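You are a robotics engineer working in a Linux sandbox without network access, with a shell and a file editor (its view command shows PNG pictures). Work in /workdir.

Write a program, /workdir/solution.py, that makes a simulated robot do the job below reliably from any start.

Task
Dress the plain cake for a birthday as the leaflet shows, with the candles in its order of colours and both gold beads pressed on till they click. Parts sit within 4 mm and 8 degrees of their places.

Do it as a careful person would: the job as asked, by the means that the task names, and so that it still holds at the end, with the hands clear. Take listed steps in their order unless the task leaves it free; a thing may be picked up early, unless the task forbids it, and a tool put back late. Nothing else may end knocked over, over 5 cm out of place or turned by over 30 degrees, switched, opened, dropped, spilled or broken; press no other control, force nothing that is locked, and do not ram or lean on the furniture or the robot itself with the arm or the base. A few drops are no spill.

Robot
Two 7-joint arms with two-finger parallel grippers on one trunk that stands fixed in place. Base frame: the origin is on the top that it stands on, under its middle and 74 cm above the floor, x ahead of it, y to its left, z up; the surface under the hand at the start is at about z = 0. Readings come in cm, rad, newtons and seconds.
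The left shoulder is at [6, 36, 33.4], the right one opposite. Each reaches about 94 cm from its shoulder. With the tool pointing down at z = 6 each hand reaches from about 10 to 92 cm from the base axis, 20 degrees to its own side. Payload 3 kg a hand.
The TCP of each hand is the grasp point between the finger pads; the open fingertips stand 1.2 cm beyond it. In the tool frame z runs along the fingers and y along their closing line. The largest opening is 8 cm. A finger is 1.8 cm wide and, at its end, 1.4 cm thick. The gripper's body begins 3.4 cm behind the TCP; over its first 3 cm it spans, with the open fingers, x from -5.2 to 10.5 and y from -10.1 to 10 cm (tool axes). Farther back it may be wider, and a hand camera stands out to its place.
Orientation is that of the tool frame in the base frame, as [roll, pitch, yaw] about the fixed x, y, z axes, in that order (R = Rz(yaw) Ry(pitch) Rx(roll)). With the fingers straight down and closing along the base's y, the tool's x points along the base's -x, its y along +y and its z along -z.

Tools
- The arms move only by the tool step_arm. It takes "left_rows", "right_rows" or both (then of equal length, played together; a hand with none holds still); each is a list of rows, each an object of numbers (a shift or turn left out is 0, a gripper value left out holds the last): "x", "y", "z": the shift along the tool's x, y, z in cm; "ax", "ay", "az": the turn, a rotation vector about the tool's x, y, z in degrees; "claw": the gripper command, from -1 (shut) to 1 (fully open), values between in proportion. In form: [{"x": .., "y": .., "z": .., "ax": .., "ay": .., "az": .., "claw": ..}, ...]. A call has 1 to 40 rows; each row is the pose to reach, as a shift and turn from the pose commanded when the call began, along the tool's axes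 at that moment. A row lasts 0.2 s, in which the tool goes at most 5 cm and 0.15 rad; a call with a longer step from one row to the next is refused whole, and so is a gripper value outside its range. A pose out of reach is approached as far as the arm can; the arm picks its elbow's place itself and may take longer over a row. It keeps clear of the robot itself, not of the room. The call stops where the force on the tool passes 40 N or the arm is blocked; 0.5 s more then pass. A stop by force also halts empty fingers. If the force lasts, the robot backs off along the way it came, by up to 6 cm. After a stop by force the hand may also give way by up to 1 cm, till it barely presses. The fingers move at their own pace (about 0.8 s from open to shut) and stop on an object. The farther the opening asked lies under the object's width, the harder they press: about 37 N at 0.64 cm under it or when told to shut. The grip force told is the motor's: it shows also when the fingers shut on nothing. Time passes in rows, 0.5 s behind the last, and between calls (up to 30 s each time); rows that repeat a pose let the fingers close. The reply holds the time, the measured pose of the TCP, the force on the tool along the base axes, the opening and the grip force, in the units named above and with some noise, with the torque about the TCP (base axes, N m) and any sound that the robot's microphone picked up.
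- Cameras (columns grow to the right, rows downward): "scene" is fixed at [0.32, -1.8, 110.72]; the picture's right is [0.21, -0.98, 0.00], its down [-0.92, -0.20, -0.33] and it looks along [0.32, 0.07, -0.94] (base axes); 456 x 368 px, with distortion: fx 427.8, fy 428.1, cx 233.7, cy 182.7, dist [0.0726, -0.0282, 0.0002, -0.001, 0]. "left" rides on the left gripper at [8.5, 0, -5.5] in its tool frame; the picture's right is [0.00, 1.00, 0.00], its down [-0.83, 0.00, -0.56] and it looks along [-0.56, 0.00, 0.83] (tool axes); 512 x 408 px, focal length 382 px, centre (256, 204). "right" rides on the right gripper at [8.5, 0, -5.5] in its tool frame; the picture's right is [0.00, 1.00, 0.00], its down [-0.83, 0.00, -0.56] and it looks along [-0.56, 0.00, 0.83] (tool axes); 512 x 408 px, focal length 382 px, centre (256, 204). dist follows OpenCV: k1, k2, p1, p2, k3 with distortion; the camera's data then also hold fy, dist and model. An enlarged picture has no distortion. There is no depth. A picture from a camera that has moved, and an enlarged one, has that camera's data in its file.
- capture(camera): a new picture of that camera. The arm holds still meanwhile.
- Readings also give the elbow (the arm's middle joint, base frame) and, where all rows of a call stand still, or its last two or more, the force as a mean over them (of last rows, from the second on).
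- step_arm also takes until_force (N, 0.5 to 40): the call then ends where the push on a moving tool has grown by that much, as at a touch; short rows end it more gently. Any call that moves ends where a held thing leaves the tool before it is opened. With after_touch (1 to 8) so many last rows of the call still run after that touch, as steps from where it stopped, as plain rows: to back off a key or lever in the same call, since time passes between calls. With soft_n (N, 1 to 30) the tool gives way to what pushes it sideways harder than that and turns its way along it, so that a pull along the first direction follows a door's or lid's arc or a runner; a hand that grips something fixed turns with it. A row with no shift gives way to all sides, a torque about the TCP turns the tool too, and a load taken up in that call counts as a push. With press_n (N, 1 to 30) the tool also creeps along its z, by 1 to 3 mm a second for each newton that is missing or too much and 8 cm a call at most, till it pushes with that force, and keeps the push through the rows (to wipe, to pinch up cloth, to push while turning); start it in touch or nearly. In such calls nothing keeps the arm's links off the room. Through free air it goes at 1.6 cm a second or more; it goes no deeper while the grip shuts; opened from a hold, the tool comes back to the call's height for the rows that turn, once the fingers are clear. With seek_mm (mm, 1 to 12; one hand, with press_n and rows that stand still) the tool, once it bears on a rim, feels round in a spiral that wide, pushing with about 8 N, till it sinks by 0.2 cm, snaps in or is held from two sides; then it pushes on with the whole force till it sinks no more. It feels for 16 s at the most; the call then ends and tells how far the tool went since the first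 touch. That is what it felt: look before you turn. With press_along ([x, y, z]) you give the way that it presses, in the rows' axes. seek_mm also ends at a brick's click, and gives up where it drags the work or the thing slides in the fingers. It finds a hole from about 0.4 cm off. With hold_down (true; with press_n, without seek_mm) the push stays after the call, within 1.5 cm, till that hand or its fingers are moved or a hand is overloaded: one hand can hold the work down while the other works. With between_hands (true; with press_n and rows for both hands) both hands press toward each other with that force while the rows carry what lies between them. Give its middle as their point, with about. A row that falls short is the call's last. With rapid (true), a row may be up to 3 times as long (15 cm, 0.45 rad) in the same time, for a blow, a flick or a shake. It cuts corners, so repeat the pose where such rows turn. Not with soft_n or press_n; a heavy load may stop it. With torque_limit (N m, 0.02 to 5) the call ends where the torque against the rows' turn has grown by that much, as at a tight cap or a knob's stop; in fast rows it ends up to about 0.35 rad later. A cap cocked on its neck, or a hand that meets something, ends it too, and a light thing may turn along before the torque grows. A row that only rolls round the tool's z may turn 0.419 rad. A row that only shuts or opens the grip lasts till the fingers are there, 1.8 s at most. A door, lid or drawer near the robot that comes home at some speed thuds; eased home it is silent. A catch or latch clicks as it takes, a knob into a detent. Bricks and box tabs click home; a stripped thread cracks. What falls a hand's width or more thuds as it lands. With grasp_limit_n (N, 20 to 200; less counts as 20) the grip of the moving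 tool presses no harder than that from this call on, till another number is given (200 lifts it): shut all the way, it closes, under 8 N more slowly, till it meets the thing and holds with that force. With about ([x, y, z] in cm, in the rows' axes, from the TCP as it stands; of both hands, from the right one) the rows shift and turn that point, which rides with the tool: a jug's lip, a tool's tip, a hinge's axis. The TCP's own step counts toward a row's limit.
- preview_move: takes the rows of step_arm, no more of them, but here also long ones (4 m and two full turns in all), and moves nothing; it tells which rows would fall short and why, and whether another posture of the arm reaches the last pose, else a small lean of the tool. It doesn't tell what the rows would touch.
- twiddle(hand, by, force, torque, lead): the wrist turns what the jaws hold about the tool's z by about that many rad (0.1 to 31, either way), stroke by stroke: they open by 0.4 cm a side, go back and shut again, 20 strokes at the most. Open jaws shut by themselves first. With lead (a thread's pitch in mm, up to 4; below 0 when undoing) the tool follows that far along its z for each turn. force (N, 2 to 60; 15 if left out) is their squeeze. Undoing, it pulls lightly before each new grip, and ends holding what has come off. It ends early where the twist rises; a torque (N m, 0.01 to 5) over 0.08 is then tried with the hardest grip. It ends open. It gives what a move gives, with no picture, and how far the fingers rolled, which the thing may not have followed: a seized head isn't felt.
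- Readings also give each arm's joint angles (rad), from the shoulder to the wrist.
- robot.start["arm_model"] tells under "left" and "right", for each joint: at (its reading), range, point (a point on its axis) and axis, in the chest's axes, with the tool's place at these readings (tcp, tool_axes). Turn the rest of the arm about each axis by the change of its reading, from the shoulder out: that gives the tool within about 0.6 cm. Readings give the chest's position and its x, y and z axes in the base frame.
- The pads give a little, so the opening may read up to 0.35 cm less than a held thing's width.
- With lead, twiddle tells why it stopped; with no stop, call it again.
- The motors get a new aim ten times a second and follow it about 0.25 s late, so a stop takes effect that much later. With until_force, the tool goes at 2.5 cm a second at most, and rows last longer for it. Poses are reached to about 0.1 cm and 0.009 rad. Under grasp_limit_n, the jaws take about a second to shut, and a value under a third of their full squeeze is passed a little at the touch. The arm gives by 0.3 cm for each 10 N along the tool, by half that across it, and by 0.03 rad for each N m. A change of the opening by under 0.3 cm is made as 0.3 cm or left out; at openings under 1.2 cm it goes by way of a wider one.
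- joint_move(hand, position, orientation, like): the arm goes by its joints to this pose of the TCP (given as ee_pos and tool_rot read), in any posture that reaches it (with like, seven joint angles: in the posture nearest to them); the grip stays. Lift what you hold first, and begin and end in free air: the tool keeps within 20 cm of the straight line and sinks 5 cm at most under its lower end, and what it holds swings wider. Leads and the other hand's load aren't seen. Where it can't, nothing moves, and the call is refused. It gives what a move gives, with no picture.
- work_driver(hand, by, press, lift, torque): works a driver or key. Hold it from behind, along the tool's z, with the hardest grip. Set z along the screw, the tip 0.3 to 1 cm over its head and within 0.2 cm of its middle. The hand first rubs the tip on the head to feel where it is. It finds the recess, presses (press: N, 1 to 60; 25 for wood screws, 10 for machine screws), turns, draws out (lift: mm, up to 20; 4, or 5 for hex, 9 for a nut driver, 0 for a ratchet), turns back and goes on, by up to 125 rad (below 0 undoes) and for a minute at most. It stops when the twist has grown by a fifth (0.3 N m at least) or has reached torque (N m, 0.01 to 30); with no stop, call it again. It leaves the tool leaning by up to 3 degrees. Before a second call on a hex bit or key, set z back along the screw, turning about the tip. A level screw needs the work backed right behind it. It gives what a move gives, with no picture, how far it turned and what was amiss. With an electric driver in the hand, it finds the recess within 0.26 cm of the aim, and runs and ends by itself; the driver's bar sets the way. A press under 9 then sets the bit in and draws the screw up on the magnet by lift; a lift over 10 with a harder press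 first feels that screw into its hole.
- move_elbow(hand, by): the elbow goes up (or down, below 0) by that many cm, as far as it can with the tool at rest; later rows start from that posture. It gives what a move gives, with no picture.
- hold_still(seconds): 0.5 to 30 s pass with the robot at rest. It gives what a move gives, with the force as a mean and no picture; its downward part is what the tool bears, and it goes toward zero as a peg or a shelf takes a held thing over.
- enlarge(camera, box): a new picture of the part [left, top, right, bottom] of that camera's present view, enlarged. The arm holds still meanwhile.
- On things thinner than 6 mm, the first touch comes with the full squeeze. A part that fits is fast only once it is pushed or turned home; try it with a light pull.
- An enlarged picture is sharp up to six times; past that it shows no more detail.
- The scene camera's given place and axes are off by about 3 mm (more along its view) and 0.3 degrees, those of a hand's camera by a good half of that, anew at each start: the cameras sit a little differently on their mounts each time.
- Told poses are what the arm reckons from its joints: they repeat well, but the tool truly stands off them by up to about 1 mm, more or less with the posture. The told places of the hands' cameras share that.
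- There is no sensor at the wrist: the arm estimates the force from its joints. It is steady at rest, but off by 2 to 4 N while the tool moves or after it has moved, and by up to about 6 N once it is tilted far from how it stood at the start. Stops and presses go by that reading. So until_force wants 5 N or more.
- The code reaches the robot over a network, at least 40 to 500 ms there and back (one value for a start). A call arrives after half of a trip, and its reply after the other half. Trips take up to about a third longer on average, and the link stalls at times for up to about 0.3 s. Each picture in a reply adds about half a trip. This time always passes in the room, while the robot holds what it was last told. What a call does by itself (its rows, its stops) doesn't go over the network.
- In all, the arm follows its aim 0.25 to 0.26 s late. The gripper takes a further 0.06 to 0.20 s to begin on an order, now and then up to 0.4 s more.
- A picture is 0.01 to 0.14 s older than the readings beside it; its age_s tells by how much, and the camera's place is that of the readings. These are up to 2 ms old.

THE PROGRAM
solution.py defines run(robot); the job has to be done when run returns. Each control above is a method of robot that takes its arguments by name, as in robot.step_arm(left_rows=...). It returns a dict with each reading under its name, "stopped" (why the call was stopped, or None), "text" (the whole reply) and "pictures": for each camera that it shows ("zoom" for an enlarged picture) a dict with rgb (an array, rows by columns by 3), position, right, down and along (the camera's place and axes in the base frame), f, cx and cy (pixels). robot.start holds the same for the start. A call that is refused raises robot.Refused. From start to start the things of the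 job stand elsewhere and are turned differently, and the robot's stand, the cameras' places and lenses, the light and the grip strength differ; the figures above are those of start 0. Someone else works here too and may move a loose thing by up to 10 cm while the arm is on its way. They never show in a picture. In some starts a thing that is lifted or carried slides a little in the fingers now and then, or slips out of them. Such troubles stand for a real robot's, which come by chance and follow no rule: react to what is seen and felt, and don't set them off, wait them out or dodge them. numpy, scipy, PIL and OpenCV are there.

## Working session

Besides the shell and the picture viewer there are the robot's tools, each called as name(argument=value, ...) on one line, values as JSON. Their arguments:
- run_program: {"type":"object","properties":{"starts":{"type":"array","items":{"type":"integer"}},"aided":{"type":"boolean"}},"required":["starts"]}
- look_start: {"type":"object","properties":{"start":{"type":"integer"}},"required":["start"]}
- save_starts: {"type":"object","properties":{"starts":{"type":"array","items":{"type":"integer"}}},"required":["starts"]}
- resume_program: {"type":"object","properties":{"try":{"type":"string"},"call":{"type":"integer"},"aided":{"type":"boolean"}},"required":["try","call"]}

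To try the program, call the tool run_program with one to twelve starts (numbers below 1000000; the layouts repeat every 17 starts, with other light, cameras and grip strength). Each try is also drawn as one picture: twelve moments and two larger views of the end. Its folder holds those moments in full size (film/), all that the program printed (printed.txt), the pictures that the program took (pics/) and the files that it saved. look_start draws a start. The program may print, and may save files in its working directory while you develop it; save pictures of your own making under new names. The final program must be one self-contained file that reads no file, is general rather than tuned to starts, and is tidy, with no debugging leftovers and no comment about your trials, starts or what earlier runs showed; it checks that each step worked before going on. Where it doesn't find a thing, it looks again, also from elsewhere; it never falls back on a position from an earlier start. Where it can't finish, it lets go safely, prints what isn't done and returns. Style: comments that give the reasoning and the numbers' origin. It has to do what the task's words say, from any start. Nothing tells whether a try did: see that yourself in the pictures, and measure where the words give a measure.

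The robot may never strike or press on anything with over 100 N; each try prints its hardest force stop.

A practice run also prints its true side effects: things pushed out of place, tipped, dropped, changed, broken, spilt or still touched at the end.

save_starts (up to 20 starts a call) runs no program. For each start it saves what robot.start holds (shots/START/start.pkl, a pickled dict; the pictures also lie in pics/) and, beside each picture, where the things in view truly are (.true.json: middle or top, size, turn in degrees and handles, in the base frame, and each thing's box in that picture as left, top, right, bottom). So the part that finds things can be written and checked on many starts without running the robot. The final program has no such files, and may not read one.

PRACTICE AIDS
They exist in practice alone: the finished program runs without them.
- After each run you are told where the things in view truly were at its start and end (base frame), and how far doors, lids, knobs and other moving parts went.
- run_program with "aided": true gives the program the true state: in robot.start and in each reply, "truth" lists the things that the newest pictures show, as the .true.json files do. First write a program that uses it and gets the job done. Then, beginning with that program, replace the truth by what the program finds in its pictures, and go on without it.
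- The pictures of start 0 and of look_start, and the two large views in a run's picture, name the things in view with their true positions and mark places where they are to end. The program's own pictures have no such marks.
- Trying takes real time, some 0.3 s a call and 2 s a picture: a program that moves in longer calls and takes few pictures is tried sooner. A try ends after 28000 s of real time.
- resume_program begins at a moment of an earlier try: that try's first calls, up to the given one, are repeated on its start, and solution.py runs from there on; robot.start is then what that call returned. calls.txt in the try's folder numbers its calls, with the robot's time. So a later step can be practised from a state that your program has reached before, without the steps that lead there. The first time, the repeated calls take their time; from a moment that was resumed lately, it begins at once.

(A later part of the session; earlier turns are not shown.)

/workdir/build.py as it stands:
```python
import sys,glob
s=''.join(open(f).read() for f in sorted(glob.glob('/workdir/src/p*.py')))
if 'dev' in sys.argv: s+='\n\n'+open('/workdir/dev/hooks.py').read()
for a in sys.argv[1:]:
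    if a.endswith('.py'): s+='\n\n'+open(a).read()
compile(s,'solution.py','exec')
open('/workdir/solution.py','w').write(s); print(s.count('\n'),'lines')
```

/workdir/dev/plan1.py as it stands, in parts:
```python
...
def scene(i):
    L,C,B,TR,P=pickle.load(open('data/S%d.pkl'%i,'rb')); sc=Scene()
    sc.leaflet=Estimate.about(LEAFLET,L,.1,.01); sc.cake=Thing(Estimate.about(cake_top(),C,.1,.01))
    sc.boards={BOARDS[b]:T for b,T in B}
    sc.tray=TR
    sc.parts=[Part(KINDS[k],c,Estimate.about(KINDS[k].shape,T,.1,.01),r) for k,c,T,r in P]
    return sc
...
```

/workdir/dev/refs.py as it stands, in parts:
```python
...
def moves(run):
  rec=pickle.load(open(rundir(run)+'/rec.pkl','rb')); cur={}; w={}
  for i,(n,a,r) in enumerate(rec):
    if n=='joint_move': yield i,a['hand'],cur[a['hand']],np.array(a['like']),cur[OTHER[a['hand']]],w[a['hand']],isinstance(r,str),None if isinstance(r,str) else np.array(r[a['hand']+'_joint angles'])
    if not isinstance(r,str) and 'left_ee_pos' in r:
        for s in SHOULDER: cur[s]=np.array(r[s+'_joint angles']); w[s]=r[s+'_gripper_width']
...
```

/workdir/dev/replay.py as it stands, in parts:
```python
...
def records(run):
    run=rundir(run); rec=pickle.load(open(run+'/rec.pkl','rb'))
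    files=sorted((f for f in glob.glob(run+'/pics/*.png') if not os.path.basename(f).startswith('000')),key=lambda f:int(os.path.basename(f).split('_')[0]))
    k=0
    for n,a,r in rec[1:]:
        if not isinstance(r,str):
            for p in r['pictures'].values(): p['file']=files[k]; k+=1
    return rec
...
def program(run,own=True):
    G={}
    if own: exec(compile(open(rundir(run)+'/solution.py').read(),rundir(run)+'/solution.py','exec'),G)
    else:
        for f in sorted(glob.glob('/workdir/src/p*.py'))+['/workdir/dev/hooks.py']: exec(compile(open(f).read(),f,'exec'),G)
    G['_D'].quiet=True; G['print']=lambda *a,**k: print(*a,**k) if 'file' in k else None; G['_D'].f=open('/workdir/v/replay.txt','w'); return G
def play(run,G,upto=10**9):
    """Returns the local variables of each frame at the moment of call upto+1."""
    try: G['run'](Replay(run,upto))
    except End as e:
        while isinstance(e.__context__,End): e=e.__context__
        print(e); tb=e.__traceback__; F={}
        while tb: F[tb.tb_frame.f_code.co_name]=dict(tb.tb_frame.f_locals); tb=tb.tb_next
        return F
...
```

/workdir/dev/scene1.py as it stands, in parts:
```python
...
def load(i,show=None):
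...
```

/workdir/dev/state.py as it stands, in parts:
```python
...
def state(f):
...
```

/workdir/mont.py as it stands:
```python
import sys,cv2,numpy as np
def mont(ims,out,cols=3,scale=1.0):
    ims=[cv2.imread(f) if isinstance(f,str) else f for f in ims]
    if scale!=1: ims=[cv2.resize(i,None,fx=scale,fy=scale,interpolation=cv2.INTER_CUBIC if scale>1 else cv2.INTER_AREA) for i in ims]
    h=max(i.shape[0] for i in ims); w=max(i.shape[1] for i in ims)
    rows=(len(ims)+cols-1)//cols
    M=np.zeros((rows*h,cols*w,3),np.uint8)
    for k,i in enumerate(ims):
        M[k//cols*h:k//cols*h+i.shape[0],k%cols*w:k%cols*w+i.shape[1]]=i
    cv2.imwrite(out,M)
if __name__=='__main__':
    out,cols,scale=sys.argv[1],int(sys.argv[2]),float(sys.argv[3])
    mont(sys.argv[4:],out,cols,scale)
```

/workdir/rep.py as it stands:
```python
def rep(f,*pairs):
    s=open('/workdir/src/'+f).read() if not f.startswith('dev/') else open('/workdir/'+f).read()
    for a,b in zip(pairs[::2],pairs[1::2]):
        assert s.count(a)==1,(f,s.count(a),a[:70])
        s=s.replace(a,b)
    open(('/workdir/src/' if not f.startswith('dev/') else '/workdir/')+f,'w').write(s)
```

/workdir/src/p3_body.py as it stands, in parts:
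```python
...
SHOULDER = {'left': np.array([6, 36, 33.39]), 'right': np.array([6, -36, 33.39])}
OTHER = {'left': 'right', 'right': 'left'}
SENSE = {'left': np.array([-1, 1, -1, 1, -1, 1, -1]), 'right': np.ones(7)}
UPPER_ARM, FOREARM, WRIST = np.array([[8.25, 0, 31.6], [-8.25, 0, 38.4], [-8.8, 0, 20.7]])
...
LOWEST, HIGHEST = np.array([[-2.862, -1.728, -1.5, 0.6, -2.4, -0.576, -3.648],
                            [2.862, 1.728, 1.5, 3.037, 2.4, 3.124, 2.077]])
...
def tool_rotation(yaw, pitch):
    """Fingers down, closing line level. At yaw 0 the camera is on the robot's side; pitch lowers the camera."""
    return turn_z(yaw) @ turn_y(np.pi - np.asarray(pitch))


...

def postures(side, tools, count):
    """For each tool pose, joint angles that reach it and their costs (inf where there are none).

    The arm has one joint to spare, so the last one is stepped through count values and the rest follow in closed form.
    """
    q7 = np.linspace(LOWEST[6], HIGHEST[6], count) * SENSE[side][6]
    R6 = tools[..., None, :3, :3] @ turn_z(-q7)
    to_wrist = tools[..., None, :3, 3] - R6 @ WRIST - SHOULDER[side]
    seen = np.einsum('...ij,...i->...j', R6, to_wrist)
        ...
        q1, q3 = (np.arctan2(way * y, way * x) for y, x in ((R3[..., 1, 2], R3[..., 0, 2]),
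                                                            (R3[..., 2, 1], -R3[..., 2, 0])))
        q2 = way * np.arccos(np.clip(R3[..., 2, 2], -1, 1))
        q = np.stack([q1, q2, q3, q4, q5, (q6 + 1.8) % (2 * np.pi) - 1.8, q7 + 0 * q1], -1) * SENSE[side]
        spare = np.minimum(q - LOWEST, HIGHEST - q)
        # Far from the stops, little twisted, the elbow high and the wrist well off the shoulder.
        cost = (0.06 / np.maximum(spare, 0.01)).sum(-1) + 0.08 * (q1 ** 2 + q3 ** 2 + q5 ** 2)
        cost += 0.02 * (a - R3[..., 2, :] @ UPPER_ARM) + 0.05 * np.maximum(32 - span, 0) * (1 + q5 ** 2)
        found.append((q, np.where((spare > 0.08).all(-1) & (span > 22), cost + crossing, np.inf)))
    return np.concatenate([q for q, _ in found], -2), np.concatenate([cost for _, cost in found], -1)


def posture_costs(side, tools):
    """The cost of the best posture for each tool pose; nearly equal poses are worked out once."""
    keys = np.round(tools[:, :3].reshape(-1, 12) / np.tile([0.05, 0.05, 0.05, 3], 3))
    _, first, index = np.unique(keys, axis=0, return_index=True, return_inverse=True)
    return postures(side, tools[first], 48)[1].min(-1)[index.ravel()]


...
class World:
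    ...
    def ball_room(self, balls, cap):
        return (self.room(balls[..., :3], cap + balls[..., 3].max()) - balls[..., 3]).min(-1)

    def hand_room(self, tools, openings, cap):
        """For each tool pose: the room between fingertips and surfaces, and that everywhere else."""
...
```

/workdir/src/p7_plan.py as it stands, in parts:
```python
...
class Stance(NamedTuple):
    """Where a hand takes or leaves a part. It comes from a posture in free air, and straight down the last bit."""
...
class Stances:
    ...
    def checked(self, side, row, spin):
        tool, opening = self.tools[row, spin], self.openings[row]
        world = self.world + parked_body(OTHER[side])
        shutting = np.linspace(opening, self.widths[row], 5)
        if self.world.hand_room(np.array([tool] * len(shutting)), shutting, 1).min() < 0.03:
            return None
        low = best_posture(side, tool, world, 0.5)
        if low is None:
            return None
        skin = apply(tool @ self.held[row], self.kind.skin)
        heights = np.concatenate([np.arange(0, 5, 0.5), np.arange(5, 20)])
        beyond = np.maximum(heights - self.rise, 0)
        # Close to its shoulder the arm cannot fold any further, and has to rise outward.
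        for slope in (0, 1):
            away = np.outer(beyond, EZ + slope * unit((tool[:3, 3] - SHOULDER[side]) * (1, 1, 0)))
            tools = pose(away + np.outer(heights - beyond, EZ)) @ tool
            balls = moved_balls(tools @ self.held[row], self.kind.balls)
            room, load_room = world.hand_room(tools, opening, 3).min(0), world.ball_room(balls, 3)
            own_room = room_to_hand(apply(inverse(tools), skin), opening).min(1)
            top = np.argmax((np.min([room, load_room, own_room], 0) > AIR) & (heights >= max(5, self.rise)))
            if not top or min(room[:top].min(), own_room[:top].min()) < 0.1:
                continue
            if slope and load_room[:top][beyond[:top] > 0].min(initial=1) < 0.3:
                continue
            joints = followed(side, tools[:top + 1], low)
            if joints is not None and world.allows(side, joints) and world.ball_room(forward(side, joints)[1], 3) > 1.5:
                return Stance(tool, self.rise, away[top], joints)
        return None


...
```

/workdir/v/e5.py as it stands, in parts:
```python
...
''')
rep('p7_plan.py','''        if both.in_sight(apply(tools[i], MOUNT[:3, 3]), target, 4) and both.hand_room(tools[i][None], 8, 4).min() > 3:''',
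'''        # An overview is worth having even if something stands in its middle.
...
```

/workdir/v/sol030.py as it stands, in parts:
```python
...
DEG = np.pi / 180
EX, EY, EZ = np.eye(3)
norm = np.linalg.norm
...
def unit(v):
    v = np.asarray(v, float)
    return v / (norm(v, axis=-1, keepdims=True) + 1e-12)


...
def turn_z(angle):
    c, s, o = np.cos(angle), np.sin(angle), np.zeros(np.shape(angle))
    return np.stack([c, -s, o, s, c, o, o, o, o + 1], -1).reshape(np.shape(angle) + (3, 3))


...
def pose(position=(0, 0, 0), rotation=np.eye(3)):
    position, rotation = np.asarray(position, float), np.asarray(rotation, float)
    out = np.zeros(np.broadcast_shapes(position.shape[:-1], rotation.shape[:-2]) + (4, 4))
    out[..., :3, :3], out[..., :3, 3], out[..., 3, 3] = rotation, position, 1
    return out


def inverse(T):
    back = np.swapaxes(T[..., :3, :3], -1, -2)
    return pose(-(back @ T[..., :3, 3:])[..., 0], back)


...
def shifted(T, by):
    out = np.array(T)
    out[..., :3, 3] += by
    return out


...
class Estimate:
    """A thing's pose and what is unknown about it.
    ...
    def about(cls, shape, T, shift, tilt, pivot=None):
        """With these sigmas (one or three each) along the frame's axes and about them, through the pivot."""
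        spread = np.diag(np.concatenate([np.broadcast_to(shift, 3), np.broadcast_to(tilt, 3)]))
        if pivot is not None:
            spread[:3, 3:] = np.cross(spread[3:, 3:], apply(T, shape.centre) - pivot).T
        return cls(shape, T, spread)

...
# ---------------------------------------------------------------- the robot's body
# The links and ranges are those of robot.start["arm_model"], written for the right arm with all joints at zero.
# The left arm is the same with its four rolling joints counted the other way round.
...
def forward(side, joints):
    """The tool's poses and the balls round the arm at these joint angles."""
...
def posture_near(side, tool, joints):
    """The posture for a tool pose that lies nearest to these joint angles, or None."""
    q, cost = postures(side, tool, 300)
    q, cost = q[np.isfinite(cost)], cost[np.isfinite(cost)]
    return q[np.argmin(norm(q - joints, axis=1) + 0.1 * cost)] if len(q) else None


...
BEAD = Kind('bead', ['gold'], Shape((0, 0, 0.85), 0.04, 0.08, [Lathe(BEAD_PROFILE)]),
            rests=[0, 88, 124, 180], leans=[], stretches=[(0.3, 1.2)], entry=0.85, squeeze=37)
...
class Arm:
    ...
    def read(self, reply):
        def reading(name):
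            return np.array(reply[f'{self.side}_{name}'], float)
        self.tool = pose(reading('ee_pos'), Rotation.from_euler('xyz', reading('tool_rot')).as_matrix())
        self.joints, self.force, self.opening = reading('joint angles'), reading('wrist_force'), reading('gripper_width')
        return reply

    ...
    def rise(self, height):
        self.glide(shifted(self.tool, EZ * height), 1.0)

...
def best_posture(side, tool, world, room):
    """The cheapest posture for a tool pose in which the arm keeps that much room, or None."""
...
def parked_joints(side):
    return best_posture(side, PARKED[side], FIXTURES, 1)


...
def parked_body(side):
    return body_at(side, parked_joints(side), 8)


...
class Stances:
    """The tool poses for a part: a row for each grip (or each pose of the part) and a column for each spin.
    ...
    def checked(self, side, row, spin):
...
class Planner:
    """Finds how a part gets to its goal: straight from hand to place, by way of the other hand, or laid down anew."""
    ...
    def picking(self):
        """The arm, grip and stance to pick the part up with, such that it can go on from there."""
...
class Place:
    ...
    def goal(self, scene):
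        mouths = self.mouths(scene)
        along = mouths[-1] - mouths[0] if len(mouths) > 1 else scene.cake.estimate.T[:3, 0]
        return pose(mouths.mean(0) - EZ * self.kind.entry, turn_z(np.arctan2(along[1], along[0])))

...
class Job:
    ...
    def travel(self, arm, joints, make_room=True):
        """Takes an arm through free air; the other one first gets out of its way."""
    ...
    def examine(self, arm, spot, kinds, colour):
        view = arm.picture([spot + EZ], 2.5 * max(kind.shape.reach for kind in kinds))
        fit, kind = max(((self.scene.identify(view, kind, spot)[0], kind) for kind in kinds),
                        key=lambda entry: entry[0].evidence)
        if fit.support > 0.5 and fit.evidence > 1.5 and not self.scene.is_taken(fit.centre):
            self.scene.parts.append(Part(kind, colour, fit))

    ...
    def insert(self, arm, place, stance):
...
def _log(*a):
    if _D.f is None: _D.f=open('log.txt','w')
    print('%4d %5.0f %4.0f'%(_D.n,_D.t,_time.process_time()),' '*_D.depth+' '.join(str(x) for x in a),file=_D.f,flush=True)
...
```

```bash
cd /workdir && python3 - <<'E' > v/pr_goals.txt
import sys; sys.path.insert(0,'/workdir/dev')
from lib import *
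m=pickle.load(open('/workdir/data/moves.pkl','rb')); seen=set(); G=[]
for run,i,s,a,b,o,r,e in m:
    if r and np.abs(a-b).max()<0.4:
        key=(s,tuple(b.round(1)))
        if key not in seen: seen.add(key); G.append((s,b.round(3).tolist()))
print('GOALS=',G)
E
cat v/pr_goals.txt > v/probeA.py; cat >> v/probeA.py <<'E'
def rows_to(arm,target,n=6):
    change = inverse(arm.tool) @ target
    move = np.concatenate([change[:3, 3], Rotation.from_matrix(change[:3, :3]).as_rotvec() / DEG])
    return [dict(zip(('x', 'y', 'z', 'ax', 'ay', 'az'), (move * i / n).tolist())) for i in range(1, n + 1)]
def probe(robot):
    job=Job(robot)
    for arm in job.arms.values(): arm.rise(14)
    for arm in job.arms.values(): job.travel(arm,parked_joints(arm.side),False)
    for s,q in GOALS:
        arm=job.arms[s]; T=forward(s,np.array(q))[0]
        r=robot.preview_move(**{s+'_rows':rows_to(arm,T)})
        _log(s,T[:3,3].round(0),r['text'].replace('\n',' | ')[:700])
E
python3 build.py dev v/probeA.py
```

```text
2429 lines
```

run_program(starts=[4], aided=true)

```text
start 4: the program ran to its end; ended at 18 s after 37 calls; force stops 0; side effects: none; picture: runs/031_start4/film.png
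truly, at the start (base frame, cm): iced plain cake middle [22.0, -2.1, 3.8], turned -97.0 degrees; candle holder middle [28.2, 31.7, 1.9], turned 41.0 degrees; red candle middle [33.5, 22.1, 4.4], turned -90.0 degrees; candle holder middle [34.5, 42.2, 1.9], turned -125.0 degrees; yellow candle middle [33.5, 35.3, 4.4], turned -90.0 degrees; candle holder middle [28.7, 28.9, 1.9], turned -80.0 degrees; green candle middle [33.5, 17.7, 4.4], turned -90.0 degrees; blue candle middle [33.5, 26.5, 4.4], turned -90.0 degrees; purple candle middle [33.5, 30.9, 4.4], turned -90.0 degrees; banner pole middle [36.7, -28.8, 8.4], turned -88.0 degrees; banner pole middle [37.0, -38.8, 8.4], turned -88.0 degrees; birthday banner middle [22.9, -38.5, 2.3], turned -143.0 degrees; pole bead middle [27.2, -22.7, 1.7], turned -152.0 degrees; birthday cake leaflet middle [55.2, 6.5, 13.3], turned -87.0 degrees; candle board middle [29.5, 26.5, 1.6], turned -90.0 degrees; checked tea towel middle [30.7, 52.4, 2.2], its own corners [[22.4, 59.6, 0.5], [22.4, 46.3, 0.5], [38.0, 45.6, 4.0], [35.0, 59.6, 0.6]], 21% lying open
truly, at the end (base frame, cm): iced plain cake middle [22.0, -2.1, 3.8], turned -97.0 degrees; candle holder middle [28.2, 31.7, 1.9], turned 41.0 degrees; red candle middle [33.5, 22.1, 4.4], turned -90.0 degrees; candle holder middle [34.5, 42.2, 1.9], turned -125.0 degrees; yellow candle middle [33.5, 35.3, 4.4], turned -90.0 degrees; candle holder middle [28.7, 28.9, 1.9], turned -80.0 degrees; green candle middle [33.5, 17.7, 4.4], turned -90.0 degrees; blue candle middle [33.5, 26.5, 4.4], turned -90.0 degrees; purple candle middle [33.5, 30.9, 4.4], turned -90.0 degrees; banner pole middle [36.7, -28.8, 8.4], turned -88.0 degrees; banner pole middle [37.0,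 -38.8, 8.4], turned -88.0 degrees; birthday banner middle [22.9, -38.5, 2.3], turned -143.0 degrees; pole bead middle [27.2, -22.7, 1.7], turned -152.0 degrees; checked tea towel middle [30.7, 52.4, 2.2], its own corners [[22.4, 59.6, 0.5], [22.4, 46.3, 0.5], [38.0, 45.6, 4.0], [35.0, 59.6, 0.6]], 21% lying open; small blue tray middle [30.5, 52.5, 2.0], turned -90.0 degrees; banner board middle [29.8, -34.0, 1.6], turned -88.0 degrees
```

```bash
cd /workdir && cut -c16-420 runs/031_start4/log.txt | head -34
```

```text
 left [31. -7. 27.] left hand would fall short: row 6 (row 6: the arm would meet the robot's body; short by 9.0 cm and 0.297 rad; no clear posture reaches the last pose from here; it does with the tool turned by [0.017, -0.035, -0.262] rad about the base axes)
 left [ 15. -13.  27.] left hand would fall short: row 6 (row 6: the arm would meet the robot's body; short by 11.3 cm and 0.227 rad; no clear posture reaches the last pose from here; it does with the tool turned by [-0.192, 0.175, 0.035] rad about the base axes)
 left [28. -2. 25.] left hand would fall short: row 6 (row 6: the arm would meet the robot's body; short by 7.0 cm and 0.262 rad; another posture of the arm reaches the last pose)
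 right [26. 28. 13.] every row is in reach
 right [26. 30. 18.] every row is in reach
 right [25. 31.  9.] right hand would fall short: row 4, 5, 6 (row 4: joint 7 at its end (1 is at the shoulder); short by 4.8 cm and 0.157 rad; another posture of the arm reaches the last pose)
 left [ 22. -19.  25.] every row is in reach
 right [28. 27. 16.] every row is in reach
 right [27. 27. 16.] every row is in reach
 right [25. 32.  9.] every row is in reach
 right [24. 32.  9.] every row is in reach
 right [24. 32.  9.] every row is in reach
 right [24. 32.  9.] right hand would fall short: row 4, 5, 6 (row 4: the arm would meet the robot's body; short by 9.2 cm and 0.314 rad; another posture of the arm reaches the last pose)
 left [ 10. -26.  11.] every row is in reach
 left [ 10. -26.   7.] left hand would fall short: row 5, 6 (row 5: the arm would meet the robot's body; short by 8.4 cm and 0.244 rad; no clear posture reaches the last pose from here)
 left [ 16. -17.  22.] left hand would fall short: row 6 (row 6: the arm would meet the other arm; short by 0.8 cm and 0.017 rad; no clear posture reaches the last pose from here; it does with the tool turned by [0.105, 0.227, 0.035] rad about the base axes)
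 left [ 17. -24.  16.] left hand would fall short: row 6 (row 6: the arm would meet the other arm; short by 0.7 cm and 0.017 rad; no clear posture reaches the last pose from here; it does with the tool turned by [0.087, 0.244, -0.035] rad about the base axes)
 left [ 15. -20.  24.] left hand would fall short: row 6 (row 6: the arm would meet the other arm; short by 1.4 cm and 0.035 rad; no clear posture reaches the last pose from here; it does with the tool turned by [-0.227, -0.122, 0.035] rad about the base axes)
 right [18. 16. 10.] every row is in reach
 right [18. 16. 10.] right hand would fall short: row 6 (row 6: the arm would meet the other arm; short by 0.7 cm and 0.017 rad; no clear posture reaches the last pose from here; it does with the tool turned by [0.14, -0.209, 0.052] rad about the base axes)
 right [18. 16. 10.] right hand would fall short: row 6 (row 6: the arm would meet the other arm; short by 0.7 cm and 0.017 rad; no clear posture reaches the last pose from here; it does with the tool turned by [0.14, -0.209, 0.052] rad about the base axes)
 left [ 16. -24.  39.] left hand would fall short: row 6 (row 6: the arm would meet the other arm; short by 2.8 cm and 0.087 rad; no clear posture reaches the last pose from here; it does with the tool turned by [0.244, 0.297, -0.349] rad about the base axes)
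 left [ 17. -16.   9.] left hand would fall short: row 6 (row 6: the arm would meet the other arm; short by 0.5 cm and 0.017 rad; no clear posture reaches the last pose from here; it does with the tool turned by [0.087, 0.244, 0.052] rad about the base axes)
 left [ 18. -14.  11.] left hand would fall short: row 6 (row 6: the arm would meet the other arm; short by 0.5 cm and 0.017 rad; no clear posture reaches the last pose from here; it does with the tool turned by [-0.017, 0.262, 0.052] rad about the base axes)
 left [ 16. -15.   7.] left hand would fall short: row 6 (row 6: the arm would meet the other arm; short by 1.7 cm and 0.035 rad; no clear posture reaches the last pose from here; it does with the tool turned by [-0.07, 0.244, 0.035] rad about the base axes)
 left [ 16. -15.   7.] left hand would fall short: row 6 (row 6: the arm would meet the other arm; short by 1.6 cm and 0.035 rad; no clear posture reaches the last pose from here; it does with the tool turned by [-0.07, 0.244, 0.035] rad about the base axes)
 left [ 16. -14.   7.] left hand would fall short: row 6 (row 6: the arm would meet the other arm; short by 0.8 cm and 0.017 rad; no clear posture reaches the last pose from here; it does with the tool turned by [0.087, 0.244, 0.07] rad about the base axes)
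 left [ 16. -15.   7.] left hand would fall short: row 6 (row 6: the arm would meet the other arm; short by 1.7 cm and 0.035 rad; no clear posture reaches the last pose from here; it does with the tool turned by [-0.07, 0.244, 0.035] rad about the base axes)
 left [ 16. -15.   7.] left hand would fall short: row 5, 6 (row 5: the arm would meet the robot's body; short by 11.0 cm and 0.227 rad; no clear posture reaches the last pose from here; it does with the tool turned by [-0.14, -0.209, -0.052] rad about the base axes)
 left [ 16. -15.   7.] left hand would fall short: row 5, 6 (row 5: the arm would meet the robot's body; short by 11.0 cm and 0.227 rad; no clear posture reaches the last pose from here; it does with the tool turned by [-0.14, -0.209, -0.052] rad about the base axes)
 left [39. 43. 15.] every row is in reach
 END
```

```bash
cd /workdir && grep -v -e go_look -e see_load -e follow -e "examine.*\[\]$" runs/030_start4/log.txt | awk '$1>=185 && $1<=322' | cut -c1-140 | sed 's/  */ /g' | uniq -f3 -c | cut -c6-; python3 - <<'E'
import sys; sys.path.insert(0,'/workdir')
from dev.replay import *
import glob
for r in sorted(glob.glob('/workdir/runs/030*'))+sorted(glob.glob('/workdir/runs/029*')):
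    rec=pickle.load(open(r+'/rec.pkl','rb')); seen={}
    for n,a,x in rec[:90]:
        if isinstance(x,dict):
            for t in x.get('truth',[]):
                if 'centre' in t and any(k in t['name'] for k in('bead','holder')): seen.setdefault((t['name'][-4:],round(t['centre'][0]),round(t['centre'][1])),t['tilt'])
    print(r[-7:],[(k,v) for k,v in seen.items() if k[1]<19])
E
```

```text
 1  186 269 26 insert right [26.4 3.6 20.9] p10 y103
 1  188 272 28 REFUSED joint_move it found no way there; nothing moved
 1  212 299 28 HEARD heard: snap
 1  213 300 28 press_bead -> (True, np.float64(0.0399954581282671))
 1  217 304 29 sits -> ('bead on the left pole', True, '[26.2 3.4 20.14] t0 s0.80 e2.7', array([-0.1 , -0.1 , -0.06]), 'err [-0. 0.
 1  217 304 29 fill ===== bead on the right pole
 1  217 304 29 pick bead
 1  217 304 29 study bead [ 10.25 -25.24 0.82] t3 s0.91 e3.7
 1  226 318 30 study -> [ 10.17 -25.44 0.88] t2 s0.72 e5.0 err [-0.03 -0.24 -0.02] t0
 1  226 318 30 picking -> None
 1  226 318 30 TROUBLE in pick there is no way to take the bead
 1  226 318 30 pick bead
 1  226 318 30 study bead [ 10.17 -25.44 0.88] t2 s0.72 e5.0
 1  235 332 32 study -> [ 10.19 -25.45 0.88] t2 s0.71 e4.9 err [-0.01 -0.25 -0.02] t0
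 1  235 332 32 picking -> None
 1  235 332 35 TROUBLE in pick there is no way to take the bead
 1  235 332 35 pick bead
 1  235 332 35 study bead [ 10.19 -25.45 0.88] t2 s0.71 e4.9
 1  243 346 36 study -> [ 10.17 -25.43 0.88] t2 s0.70 e4.9 err [-0.03 -0.23 -0.02] t0
 1  243 346 36 picking -> left [ 10.1 -25.6 2. ] p29 y-113 held [1.08 0. 1.65] a30 rise [0. 0. 7.5]
 3  247 355 36 REFUSED joint_move it found no way there; nothing moved
 1  251 358 36 TROUBLE in pick the left arm refused: it found no way there; nothing moved
 1  251 358 36 pick bead
 1  251 358 36 study bead [ 10.17 -25.43 0.88] t2 s0.70 e4.9
 1  257 367 37 study -> [ 10.18 -25.42 0.88] t2 s0.72 e5.0 err [-0.02 -0.22 -0.02] t0
 1  257 367 38 picking -> None
 1  257 367 40 TROUBLE in pick there is no way to take the bead
 1  257 367 40 pick bead
 1  257 367 40 study bead [ 10.18 -25.42 0.88] t2 s0.72 e5.0
 1  263 378 41 study -> [ 10.16 -25.41 0.87] t2 s0.70 e4.9 err [-0.04 -0.21 -0.03] t0
 1  263 378 42 picking -> None
 1  263 378 44 TROUBLE in pick there is no way to take the bead
 1  263 378 44 pick bead
 1  263 378 44 study bead [ 10.16 -25.41 0.87] t2 s0.70 e4.9
 1  272 395 45 study -> [ 10.19 -25.43 0.88] t2 s0.71 e5.1 err [-0.01 -0.23 -0.02] t0
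 1  272 395 46 picking -> None
 1  272 395 48 TROUBLE in pick there is no way to take the bead
 1  272 395 48 pick bead
 1  272 395 48 study bead [ 10.19 -25.43 0.88] t2 s0.71 e5.1
 1  278 406 49 study -> [ 10.18 -25.42 0.87] t2 s0.71 e4.9 err [-0.02 -0.22 -0.03] t0
 1  278 406 49 picking -> left [ 10.2 -25.5 2. ] p29 y-113 held [1.08 0. 1.65] a30 rise [0. 0. 3.5]
 2  280 412 50 REFUSED joint_move it found no way there; nothing moved
 1  282 413 50 TROUBLE in pick the left arm refused: it found no way there; nothing moved
 1  282 413 50 pick bead
 1  282 413 50 study bead [ 10.18 -25.42 0.87] t2 s0.71 e4.9
 1  291 430 51 study -> [ 10.19 -25.42 0.87] t2 s0.71 e5.0 err [-0.01 -0.22 -0.03] t0
 1  291 430 52 picking -> None
 1  291 430 54 TROUBLE in pick there is no way to take the bead
 1  291 430 54 pick bead
 1  291 430 54 study bead [ 10.19 -25.42 0.87] t2 s0.71 e5.0
 1  299 446 55 study -> [ 10.18 -25.43 0.88] t2 s0.70 e4.9 err [-0.02 -0.23 -0.02] t0
 1  299 446 55 picking -> None
 1  299 446 58 TROUBLE in pick there is no way to take the bead
 1  299 446 58 pick bead
 1  299 446 58 study bead [ 10.18 -25.43 0.88] t2 s0.70 e4.9
 1  305 457 59 study -> [ 10.17 -25.44 0.88] t2 s0.72 e5.0 err [-0.03 -0.24 -0.02] t0
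 1  305 457 59 picking -> None
 1  305 457 61 TROUBLE in pick there is no way to take the bead
 1  305 457 61 pick bead
 1  305 457 61 study bead [ 10.17 -25.44 0.88] t2 s0.72 e5.0
 2  310 465 62 REFUSED joint_move it found no way there; nothing moved
 1  317 474 63 study -> [ 10.18 -25.41 0.88] t2 s0.71 e5.0 err [-0.02 -0.21 -0.02] t0
 1  317 474 63 picking -> None
 1  317 474 65 TROUBLE in pick there is no way to take the bead
 1  317 474 65 pick bead
 1  317 474 65 study bead [ 10.18 -25.41 0.88] t2 s0.71 e5.0
 3  318 474 66 REFUSED joint_move it found no way there; nothing moved
_start1 []
_start2 [(('bead', 17, -15), 0)]
_start3 []
_start4 [(('lder', 18, 16), 0), (('bead', 10, -25), 0)]
_start5 []
_start6 [(('bead', 14, -21), 0)]
_start7 [(('bead', 17, -15), 0)]
_start8 []
_start0 []
start12 []
_start7 [(('bead', 17, -15), 0)]
```

```bash
cd /workdir && cat > v/t5.py <<'E'
import sys; sys.path.insert(0,'/workdir')
from dev.replay import *
G=program('030_start4',True)
F=play('030_start4',G,226); job=F['fill']['self']
print([j['range'] for j in records('030_start4')[0][2]['arm_model']['right']['joints']] if 'joints' in records('030_start4')[0][2]['arm_model']['right'] else records('030_start4')[0][2]['arm_model']['right'])
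sc=job.scene
D=dict(cake=sc.cake.estimate.T,leaflet=sc.leaflet.T,tray=sc.tray,boards=[(G['BOARDS'].index(b),T) for b,T in sc.boards.items()],parts=[(p.kind.name,p.colour,p.estimate.T,p.racked,p.place and p.place.name) for p in sc.parts])
pickle.dump(D,open('/workdir/data/scene4.pkl','wb'))
for p in D['parts']: print(p[0],p[2][:3,3].round(1),p[3:])
E
python3 v/t5.py; cat dev/lib.py dev/state.py
```

```text
end
{'at': [0.16336, 0.16266, 0.10472, 1.91498, -0.0192, 1.06535, 0.27611], 'range': [[-2.86234, 2.86234], [-1.72788, 1.72788], [-2.86234, 2.86234], [0.10472, 3.03687], [-2.86234, 2.86234], [-0.57596, 3.12414], [-3.64774, 2.07694]], 'point': [[6.0, -36.0, 0.0], [6.0, -36.0, 0.0], [11.05, -35.17, 31.19], [18.9, -33.0, 29.86], [55.1, -22.9, 18.47], [55.1, -22.9, 18.47], [63.57, -20.5, 7.76]], 'axis': [[0.0, 0.0, 1.0], [-0.1627, 0.9867, 0.0], [0.1598, 0.0263, 0.9868], [-0.2636, 0.9645, 0.0169], [0.8416, 0.2385, -0.4845], [-0.2726, 0.9621, 0.0002], [-0.0004, 0.0001, -1.0]], 'slides': [False, False, False, False, False, False, False], 'tcp': [63.56, -20.5, -2.24], 'tool_axes': [[-1.0, 0.0, 0.0004], [0.0, 1.0, 0.0001], [-0.0004, 0.0001, -1.0]]}
candle [33.7 35.3  0.7] (True, None)
candle [33.6 30.9  0.7] (True, None)
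candle [33.6 26.5  0.7] (True, None)
candle [33.6 22.1  0.7] (True, None)
candle [33.6 17.7  0.7] (True, None)
holder [29.7 30.5  2.1] (False, None)
holder [27.  28.8  2.1] (False, None)
holder [34.6 42.2 -0. ] (False, None)
holder [29.6 10.5  3.6] (False, None)
holder [17.9 15.6 -0.1] (False, None)
bead [ 10.2 -25.4   0. ] (False, None)
pole [26.3  3.5  5.2] (False, 'left pole')
pole [25.  -8.5  5.3] (False, 'right pole')
banner [25.6 -2.6 16. ] (False, 'banner')
bead [26.2  3.4 19.3] (False, 'bead on the left pole')
import sys,glob,pickle,time,os
sys.path.insert(0,'/workdir'); sys.path.insert(0,'/workdir/dev')
from mont import mont
for _f in sorted(glob.glob('/workdir/src/p*.py')): exec(compile(open(_f).read(),_f,'exec'))
np.set_printoptions(precision=3, suppress=True, linewidth=150)
def ds(i): return pickle.load(open('/workdir/data/L%d.pkl'%i,'rb'))
def rawview(p,fix=np.eye(4)):
    R=np.stack([p['right'],p['down'],p['along']],1); R=Rotation.from_matrix(R).as_matrix()
    return View(p['rgb'],pose(p['position'],R)@fix,p['f'],(p['cx']-0.5,p['cy']-0.5))
def loadpic(f):
    import json
    d=json.load(open(f[:-4]+'.json')); d={k:(np.array(v) if isinstance(v,list) else v) for k,v in d.items()}
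    d['rgb']=cv2.imread(f)[:,:,::-1].copy(); return d
def draw(view,ests,screens=(),k=1,crop=None,text=None):
    im=np.ascontiguousarray(view.rgb[:,:,::-1])
    im=cv2.resize(im,None,fx=k,fy=k,interpolation=cv2.INTER_CUBIC)
    for e in (ests if isinstance(ests,list) else [ests]):
        _,px,n,w,_=e.in_view(view,screens)
        for p in px: cv2.circle(im,tuple(np.round(((p+.5)*k-.5)*16).astype(int)),16,(0,0,255),-1,cv2.LINE_AA,4)
    if crop:
        c=(view.project(e.centre)+.5)*k
        im=cv2.getRectSubPix(im,(crop,crop),(float(round(c[0]))+.5*(1-crop%2),float(round(c[1]))+.5*(1-crop%2)))
    if text: cv2.putText(im,text,(2,12),0,0.42,(255,0,0),1)
    return im
def lastrun():
    return sorted(glob.glob('/workdir/runs/*'),key=lambda s:int(os.path.basename(s).split('_')[0]))[-1]
from lib import *
KINDS={k.name:k for k in (POLE,BANNER,BEAD,HOLDER,CANDLE)}
def state(f):
    d=pickle.load(open('/workdir/data/state%s.pkl'%f,'rb')); sc=Scene()
    sc.leaflet=Estimate.about(LEAFLET,d['leaflet'],.1,.01); sc.cake=Thing(Estimate.about(cake_top(),d['cake'],.1,.01)); sc.tray=d['tray']
    sc.boards=dict(zip(BOARDS,d['boards'])); job=Job.__new__(Job); job.scene=sc; job.lay_out(CANDLE_COLOURS)
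    for k,c,T,r,pl in d['parts']:
        p=Part(KINDS[k],c,Estimate.about(KINDS[k].shape,T,.1,.01),r); sc.parts.append(p)
        for q in job.places:
            if q.name==pl: q.part,p.place=p,q
    return job
```

```bash
cd /workdir && python3 - <<'E'
import pickle
d=pickle.load(open('data/scene4.pkl','rb')); d['boards']=[T for i,T in sorted(d['boards'],key=lambda e:e[0])]; pickle.dump(d,open('data/state4.pkl','wb'))
E
cat > v/t6.py <<'E'
import sys; sys.path.insert(0,'/workdir/dev')
from state import *
import state as S, lib
job=state('4'); sc=job.scene
bead=[p for p in sc.parts if p.kind is BEAD and not p.place][0]
world=sc.world(bead)
src=open('/workdir/src/p3_body.py').read()
import re
fn=src[src.index('def postures('):src.index('def posture_costs')].replace('span > 22','span > 15')
lib.LOWEST[[2,4]]=-2.862; lib.HIGHEST[[2,4]]=2.862
exec(fn,lib.__dict__)
for side in ('right','left'):
  for pitch in (-60,-50,-40,-30,-20,-10,0,10,20,30,40):
    best=[]
    for yaw in range(0,360,10):
        T=pose((10.2,-25.3,1.7),tool_rotation(yaw*DEG,pitch*DEG))
        r=world.hand_room(T[None],2.8,3)[:,0]
        if r.min()<0.1: continue
        q,c=lib.postures(side,T,200); q=q[np.isfinite(c)]; c=c[np.isfinite(c)]
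        if not len(q): continue
        balls=forward(side,q)[1]
        room=(world+parked_body(OTHER[side])).ball_room(balls,5)
        i=np.argmax(room); w=(T[:3,3]-(T[:3,:3]@turn_z(-q[i,6]*SENSE[side][6]))@WRIST)
        best.append((room[i],yaw,r[1],q[i],norm(w-SHOULDER[side]),c[i]))
    best.sort(key=lambda e:-e[0])
    for b in best[:2]: print(side,pitch,'room %.1f yaw %d hand %.1f'%b[:3],b[3].round(1),'span %.0f cost %.1f'%b[4:])
E
python3 v/t6.py
```

```text
right -50 room 0.8 yaw 70 hand 0.3 [ 0.6  0.4  0.4  2.9 -0.3  0.8  0.2] span 25 cost 1.3
right -50 room 0.2 yaw 60 hand 0.3 [ 2.7  1.  -1.   2.8  1.1  1.4 -0.8] span 28 cost 2.5
right 20 room 4.2 yaw 230 hand 0.1 [ 0.5  0.6  0.8  2.9  2.2 -0.3  1.4] span 26 cost 3.2
right 20 room 4.1 yaw 220 hand 0.1 [ 0.4  0.6  0.9  2.9  2.1 -0.3  1.6] span 25 cost 3.4
left -50 room 0.8 yaw 70 hand 0.3 [ 0.8  0.9  0.7  1.9  2.6  0.2 -0.3] span 55 cost 2.1
left -50 room 0.2 yaw 60 hand 0.3 [0.8 0.9 0.7 1.9 2.1 0.2 0.1] span 54 cost 1.8
left -40 room 2.4 yaw 30 hand 0.6 [1.3 0.7 0.2 1.9 1.2 0.6 0.8] span 53 cost 1.4
left -40 room 1.0 yaw 20 hand 0.3 [ 1.5  0.7 -0.1  1.9  1.2  0.8  0.8] span 55 cost 1.6
left 20 room 3.3 yaw 230 hand 0.1 [ 1.2  0.7  0.3  2.1  0.4  0.2 -1.3] span 50 cost 0.9
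left 20 room 3.2 yaw 220 hand 0.1 [ 1.2  0.7  0.3  2.   0.5  0.3 -1.5] span 51 cost 1.1
```

```bash
cd /workdir && cat > v/t7.py <<'E'
import sys; sys.path.insert(0,'/workdir/dev')
from state import *
import lib, collections
job=state('4'); sc=job.scene
bead=[p for p in sc.parts if p.kind is BEAD and not p.place][0]
bead.estimate=Estimate.about(BEAD.shape,pose((10.2,-25.3,0)),.1,.01); bead.origin=bead.estimate.T
place=job.places[4]
pl=Planner(sc,bead,place.goal(sc),[])
grips=BEAD.grips; print(len(grips.cost))
picks=Stances(pl.world,BEAD,bead.estimate.T,grips,1.5)
def why(s,side,row,spin):
    tool, opening = s.tools[row, spin], s.openings[row]
    world = s.world + parked_body(OTHER[side])
    low = best_posture(side, tool, world, 0.5)
    if low is None: return 'posture'
    return 'ok' if s.checked(side,row,spin) else 'path'
for side in SHOULDER:
    c=collections.Counter()
    for r,sp in zip(*np.nonzero(np.isfinite(picks.costs[side]))):
        T=picks.tools[r,sp]; pitch=np.arcsin(-T[2,0])/DEG
        c[(round(pitch),round(np.arctan2(-T[1,0],-T[0,0])/DEG),why(picks,side,r,sp))]+=1
    print(side,sorted(c.items()))
t=time.time(); print(pl.picking(),time.time()-t)
E
python3 v/t7.py
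```

```text
348
left [((-50, 60, 'posture'), 2), ((-40, 20, 'posture'), 2), ((-40, 30, 'path'), 2), ((10, -110, 'path'), 1), ((20, -150, 'path'), 2), ((20, -140, 'path'), 1), ((20, -130, 'path'), 1), ((20, -120, 'path'), 2), ((20, -110, 'path'), 3), ((20, -100, 'path'), 2), ((20, -90, 'path'), 1), ((30, -150, 'path'), 1), ((30, -140, 'path'), 1), ((30, -130, 'path'), 1), ((30, -120, 'path'), 1), ((30, -110, 'path'), 1), ((30, -100, 'path'), 1)]
right [((-50, 60, 'posture'), 2), ((-50, 70, 'path'), 2), ((20, -150, 'path'), 2), ((20, -140, 'path'), 1), ((20, -130, 'path'), 1), ((20, -120, 'path'), 2), ((20, -110, 'path'), 3), ((20, -100, 'path'), 2), ((20, -90, 'path'), 1), ((30, -150, 'path'), 1)]
None 1.155942678451538
```

```bash
cd /workdir && cat > v/e1.py <<'E'
import sys; sys.path.insert(0,'/workdir')
from rep import rep
rep('p7_plan.py','''        beyond = np.maximum(heights - self.rise, 0)
        # Close to its shoulder the arm cannot fold any further, and has to rise outward.
        for slope in (0, 1):
            away = np.outer(beyond, EZ + slope * unit((tool[:3, 3] - SHOULDER[side]) * (1, 1, 0)))
''','''        outward = unit((tool[:3, 3] - min(SHOULDER.values(), key=lambda at: norm(at - tool[:3, 3]))) * (1, 1, 0))
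        # Close to a shoulder there is no room overhead and the arm cannot fold any further, so it rises outward.
        for rise, slope in ((self.rise, 0), (self.rise, 1), (self.rise + 1, 1), (self.rise + 1, 2.5)):
            beyond = np.maximum(heights - rise, 0)
            away = np.outer(beyond, EZ + slope * outward)
''','(heights >= max(5, self.rise))','(heights >= max(5, rise))','return Stance(tool, self.rise, away[top], joints)','return Stance(tool, rise, away[top], joints)')
E
python3 v/e1.py; python3 v/t7.py
```

```text
348
left [((-50, 60, 'posture'), 2), ((-40, 20, 'posture'), 2), ((-40, 30, 'path'), 2), ((10, -110, 'ok'), 1), ((20, -150, 'ok'), 2), ((20, -140, 'ok'), 1), ((20, -130, 'path'), 1), ((20, -120, 'path'), 2), ((20, -110, 'path'), 3), ((20, -100, 'path'), 2), ((20, -90, 'path'), 1), ((30, -150, 'ok'), 1), ((30, -140, 'path'), 1), ((30, -130, 'path'), 1), ((30, -120, 'path'), 1), ((30, -110, 'path'), 1), ((30, -100, 'path'), 1)]
right [((-50, 60, 'posture'), 2), ((-50, 70, 'path'), 2), ((20, -150, 'path'), 2), ((20, -140, 'path'), 1), ((20, -130, 'path'), 1), ((20, -120, 'path'), 2), ((20, -110, 'path'), 3), ((20, -100, 'path'), 2), ((20, -90, 'path'), 1), ((30, -150, 'path'), 1)]
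('left', Grip(held=array([[-0.94 ,  0.   , -0.342,  0.257],
       [ 0.   ,  1.   ,  0.   ,  0.   ],
       [ 0.342,  0.   , -0.94 ,  1.705],
       [ 0.   ,  0.   ,  0.   ,  1.   ]]), width=np.float64(1.706923076775148), opening=np.float64(2.8069230767751483), cost=np.float64(1.4025172192279638), rough=np.False_), Stance(tool=array([[  0.814,   0.5  ,  -0.296,  10.496],
       [  0.47 ,  -0.866,  -0.171, -25.129],
       [ -0.342,  -0.   ,  -0.94 ,   1.69 ],
       [  0.   ,   0.   ,   0.   ,   1.   ]]), rise=1.5, away=array([1.338, 3.234, 3.5  ]), joints=array([ 1.281,  0.524,  0.167,  2.138,  0.615,  0.426, -1.752]))) 0.6326382160186768
```

```bash
cd /workdir && grep -n "outward" src/p7_plan.py | cut -c1-100; cat > v/t8.py <<'E'
exec(open('/workdir/v/t7.py').read().split("def why")[0])
side='right'; seen=set()
for r,sp in zip(*np.nonzero(np.isfinite(picks.costs[side]))):
    T=picks.tools[r,sp]; key=(round(np.arcsin(-T[2,0])/DEG),round(np.arctan2(-T[1,0],-T[0,0])/DEG))
    if key in seen: continue
    seen.add(key); world=pl.world+parked_body('left'); low=best_posture(side,T,world,0.5)
    if low is None: continue
    outward=unit((T[:3,3]-SHOULDER[side])*(1,1,0))
    print(key,low.round(2))
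    for d in (EZ*1.5,EZ*2.5,EZ*2.5+outward*2,EZ*3.5+outward*3,EZ*5+outward*3.5,EZ*5+outward*8):
        Tn=shifted(T,d); q=posture_near(side,Tn,low)
        print('   ',d.round(1),world.hand_room(Tn[None],2.8,3)[:,0].round(1),None if q is None else (np.abs(q-low).max().round(2),world.ball_room(forward(side,q)[1],3).round(1),q.round(2)))
    if len(seen)>3: break
E
python3 v/t8.py
```

```text
217:        outward = unit((tool[:3, 3] - min(SHOULDER.values(), key=lambda at: norm(at - tool[:3, 3
218:        # Close to a shoulder there is no room overhead and the arm cannot fold any further, so 
221:            away = np.outer(beyond, EZ + slope * outward)
348
(-50, 70) [ 0.64  0.37  0.43  2.92 -0.33  0.8   0.23]
    [0.  0.  1.5] [0.8 1.4] (np.float64(0.08), np.float64(1.5), array([ 0.63,  0.29,  0.46,  2.94, -0.26,  0.84,  0.18]))
    [0.  0.  2.5] [1.3 2. ] (np.float64(0.14), np.float64(2.3), array([ 0.63,  0.23,  0.49,  2.95, -0.21,  0.87,  0.14]))
    [0.7 1.9 2.5] [2.7 0.8] (np.float64(0.11), np.float64(1.2), array([ 0.59,  0.26,  0.53,  2.9 , -0.23,  0.91,  0.16]))
    [1.1 2.8 3.5] [3.  0.4] (np.float64(0.16), np.float64(1.2), array([ 0.62,  0.22,  0.52,  2.88, -0.17,  0.96,  0.12]))
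    [1.3 3.3 5. ] [ 3.  -0.2] (np.float64(0.21), np.float64(1.6), array([ 0.6 ,  0.15,  0.56,  2.88, -0.12,  1.01,  0.09]))
    [2.9 7.4 5. ] [ 3.  -1.4] (np.float64(0.28), np.float64(-0.5), array([ 0.67,  0.23,  0.5 ,  2.74, -0.14,  1.08,  0.1 ]))
(20, -150) [ 0.99  0.48 -0.37  2.89 -2.21 -0.26 -0.84]
    [0.  0.  1.5] [1.8 0.5] (np.float64(0.13), np.float64(2.9), array([ 1.12,  0.44, -0.48,  2.89, -2.27, -0.32, -0.76]))
    [0.  0.  2.5] [1.8 0.5] (np.float64(0.23), np.float64(2.7), array([ 1.23,  0.41, -0.56,  2.9 , -2.3 , -0.36, -0.72]))
    [0.8 1.8 2.5] [2.8 2.1] (np.float64(0.29), np.float64(0.2), array([ 1.29,  0.43, -0.57,  2.84, -2.31, -0.41, -0.64]))
    [1.1 2.8 3.5] [3.  2.9] (np.float64(0.43), np.float64(-0.8), array([ 1.42,  0.43, -0.67,  2.82, -2.32, -0.47, -0.6 ]))
    [1.3 3.2 5. ] [3. 3.] None
    [3.1 7.4 5. ] [ 3.  -0.8] None
(20, -140) [ 0.39  0.58  0.83  2.89  2.16 -0.3   1.5 ]
    [0.  0.  1.5] [1.8 0.4] (np.float64(0.12), np.float64(2.4), array([ 0.27,  0.56,  0.93,  2.89,  2.22, -0.36,  1.43]))
    [0.  0.  2.5] [2.1 0.4] (np.float64(0.2), np.float64(2.3), array([ 0.19,  0.56,  1.01,  2.9 ,  2.26, -0.39,  1.39]))
    [0.8 1.9 2.5] [2.8 2.3] (np.float64(0.2), np.float64(1.0), array([ 0.18,  0.59,  1.  ,  2.83,  2.28, -0.44,  1.35]))
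    [1.1 2.8 3.5] [3.  1.7] None
    [1.3 3.2 5. ] [3.  1.7] None
    [3.  7.4 5. ] [ 3.  -1.1] None
```

```bash
cd /workdir && cat > dev/exam.py <<'E'
"""Collects every examine() of some runs: view, fit, truth -> data/E<run>.pkl"""
import sys; sys.path.insert(0,'/workdir')
from dev.replay import *
for run in sys.argv[1:]:
    G=program(run,True); out=[]; D=G['_D']; idf=G['Scene'].identify; ex=G['Job'].examine; last=[]
    def ident(s,view,kind,place,part=None):
        r=idf(s,view,kind,place,part); last.append((view,kind,r[0],place)); return r
    def exam(s,arm,spot,kinds,colour):
        last.clear(); n=len(s.scene.parts); ex(s,arm,spot,kinds,colour)
        view,kind,fit,place=max(last,key=lambda e:e[2].evidence)
        if fit.support>0.45:
            out.append(dict(call=D.n,rgb=view.rgb,camera=view.camera,f=view.f,middle=view.middle,kind=kind.name,colour=colour,T=fit.T,s=fit.support,e=fit.evidence,taken=len(s.scene.parts)>n,truth=D.truth,spot=spot))
    G['Scene'].identify=ident; G['Job'].examine=exam
    play(run,G); pickle.dump(out,open('/workdir/data/E%s.pkl'%run,'wb')); print(run,len(out))
E
(python3 dev/exam.py 030_start1 030_start2 030_start3 030_start4 029_start0 & python3 dev/exam.py 030_start5 030_start6 030_start7 030_start8 029_start12; wait) 2>&1 | grep -v '^end'
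```

```text
Still running in the background as job /tmp/bash_jobs.1000/835e1321671d (pid 9216).
```

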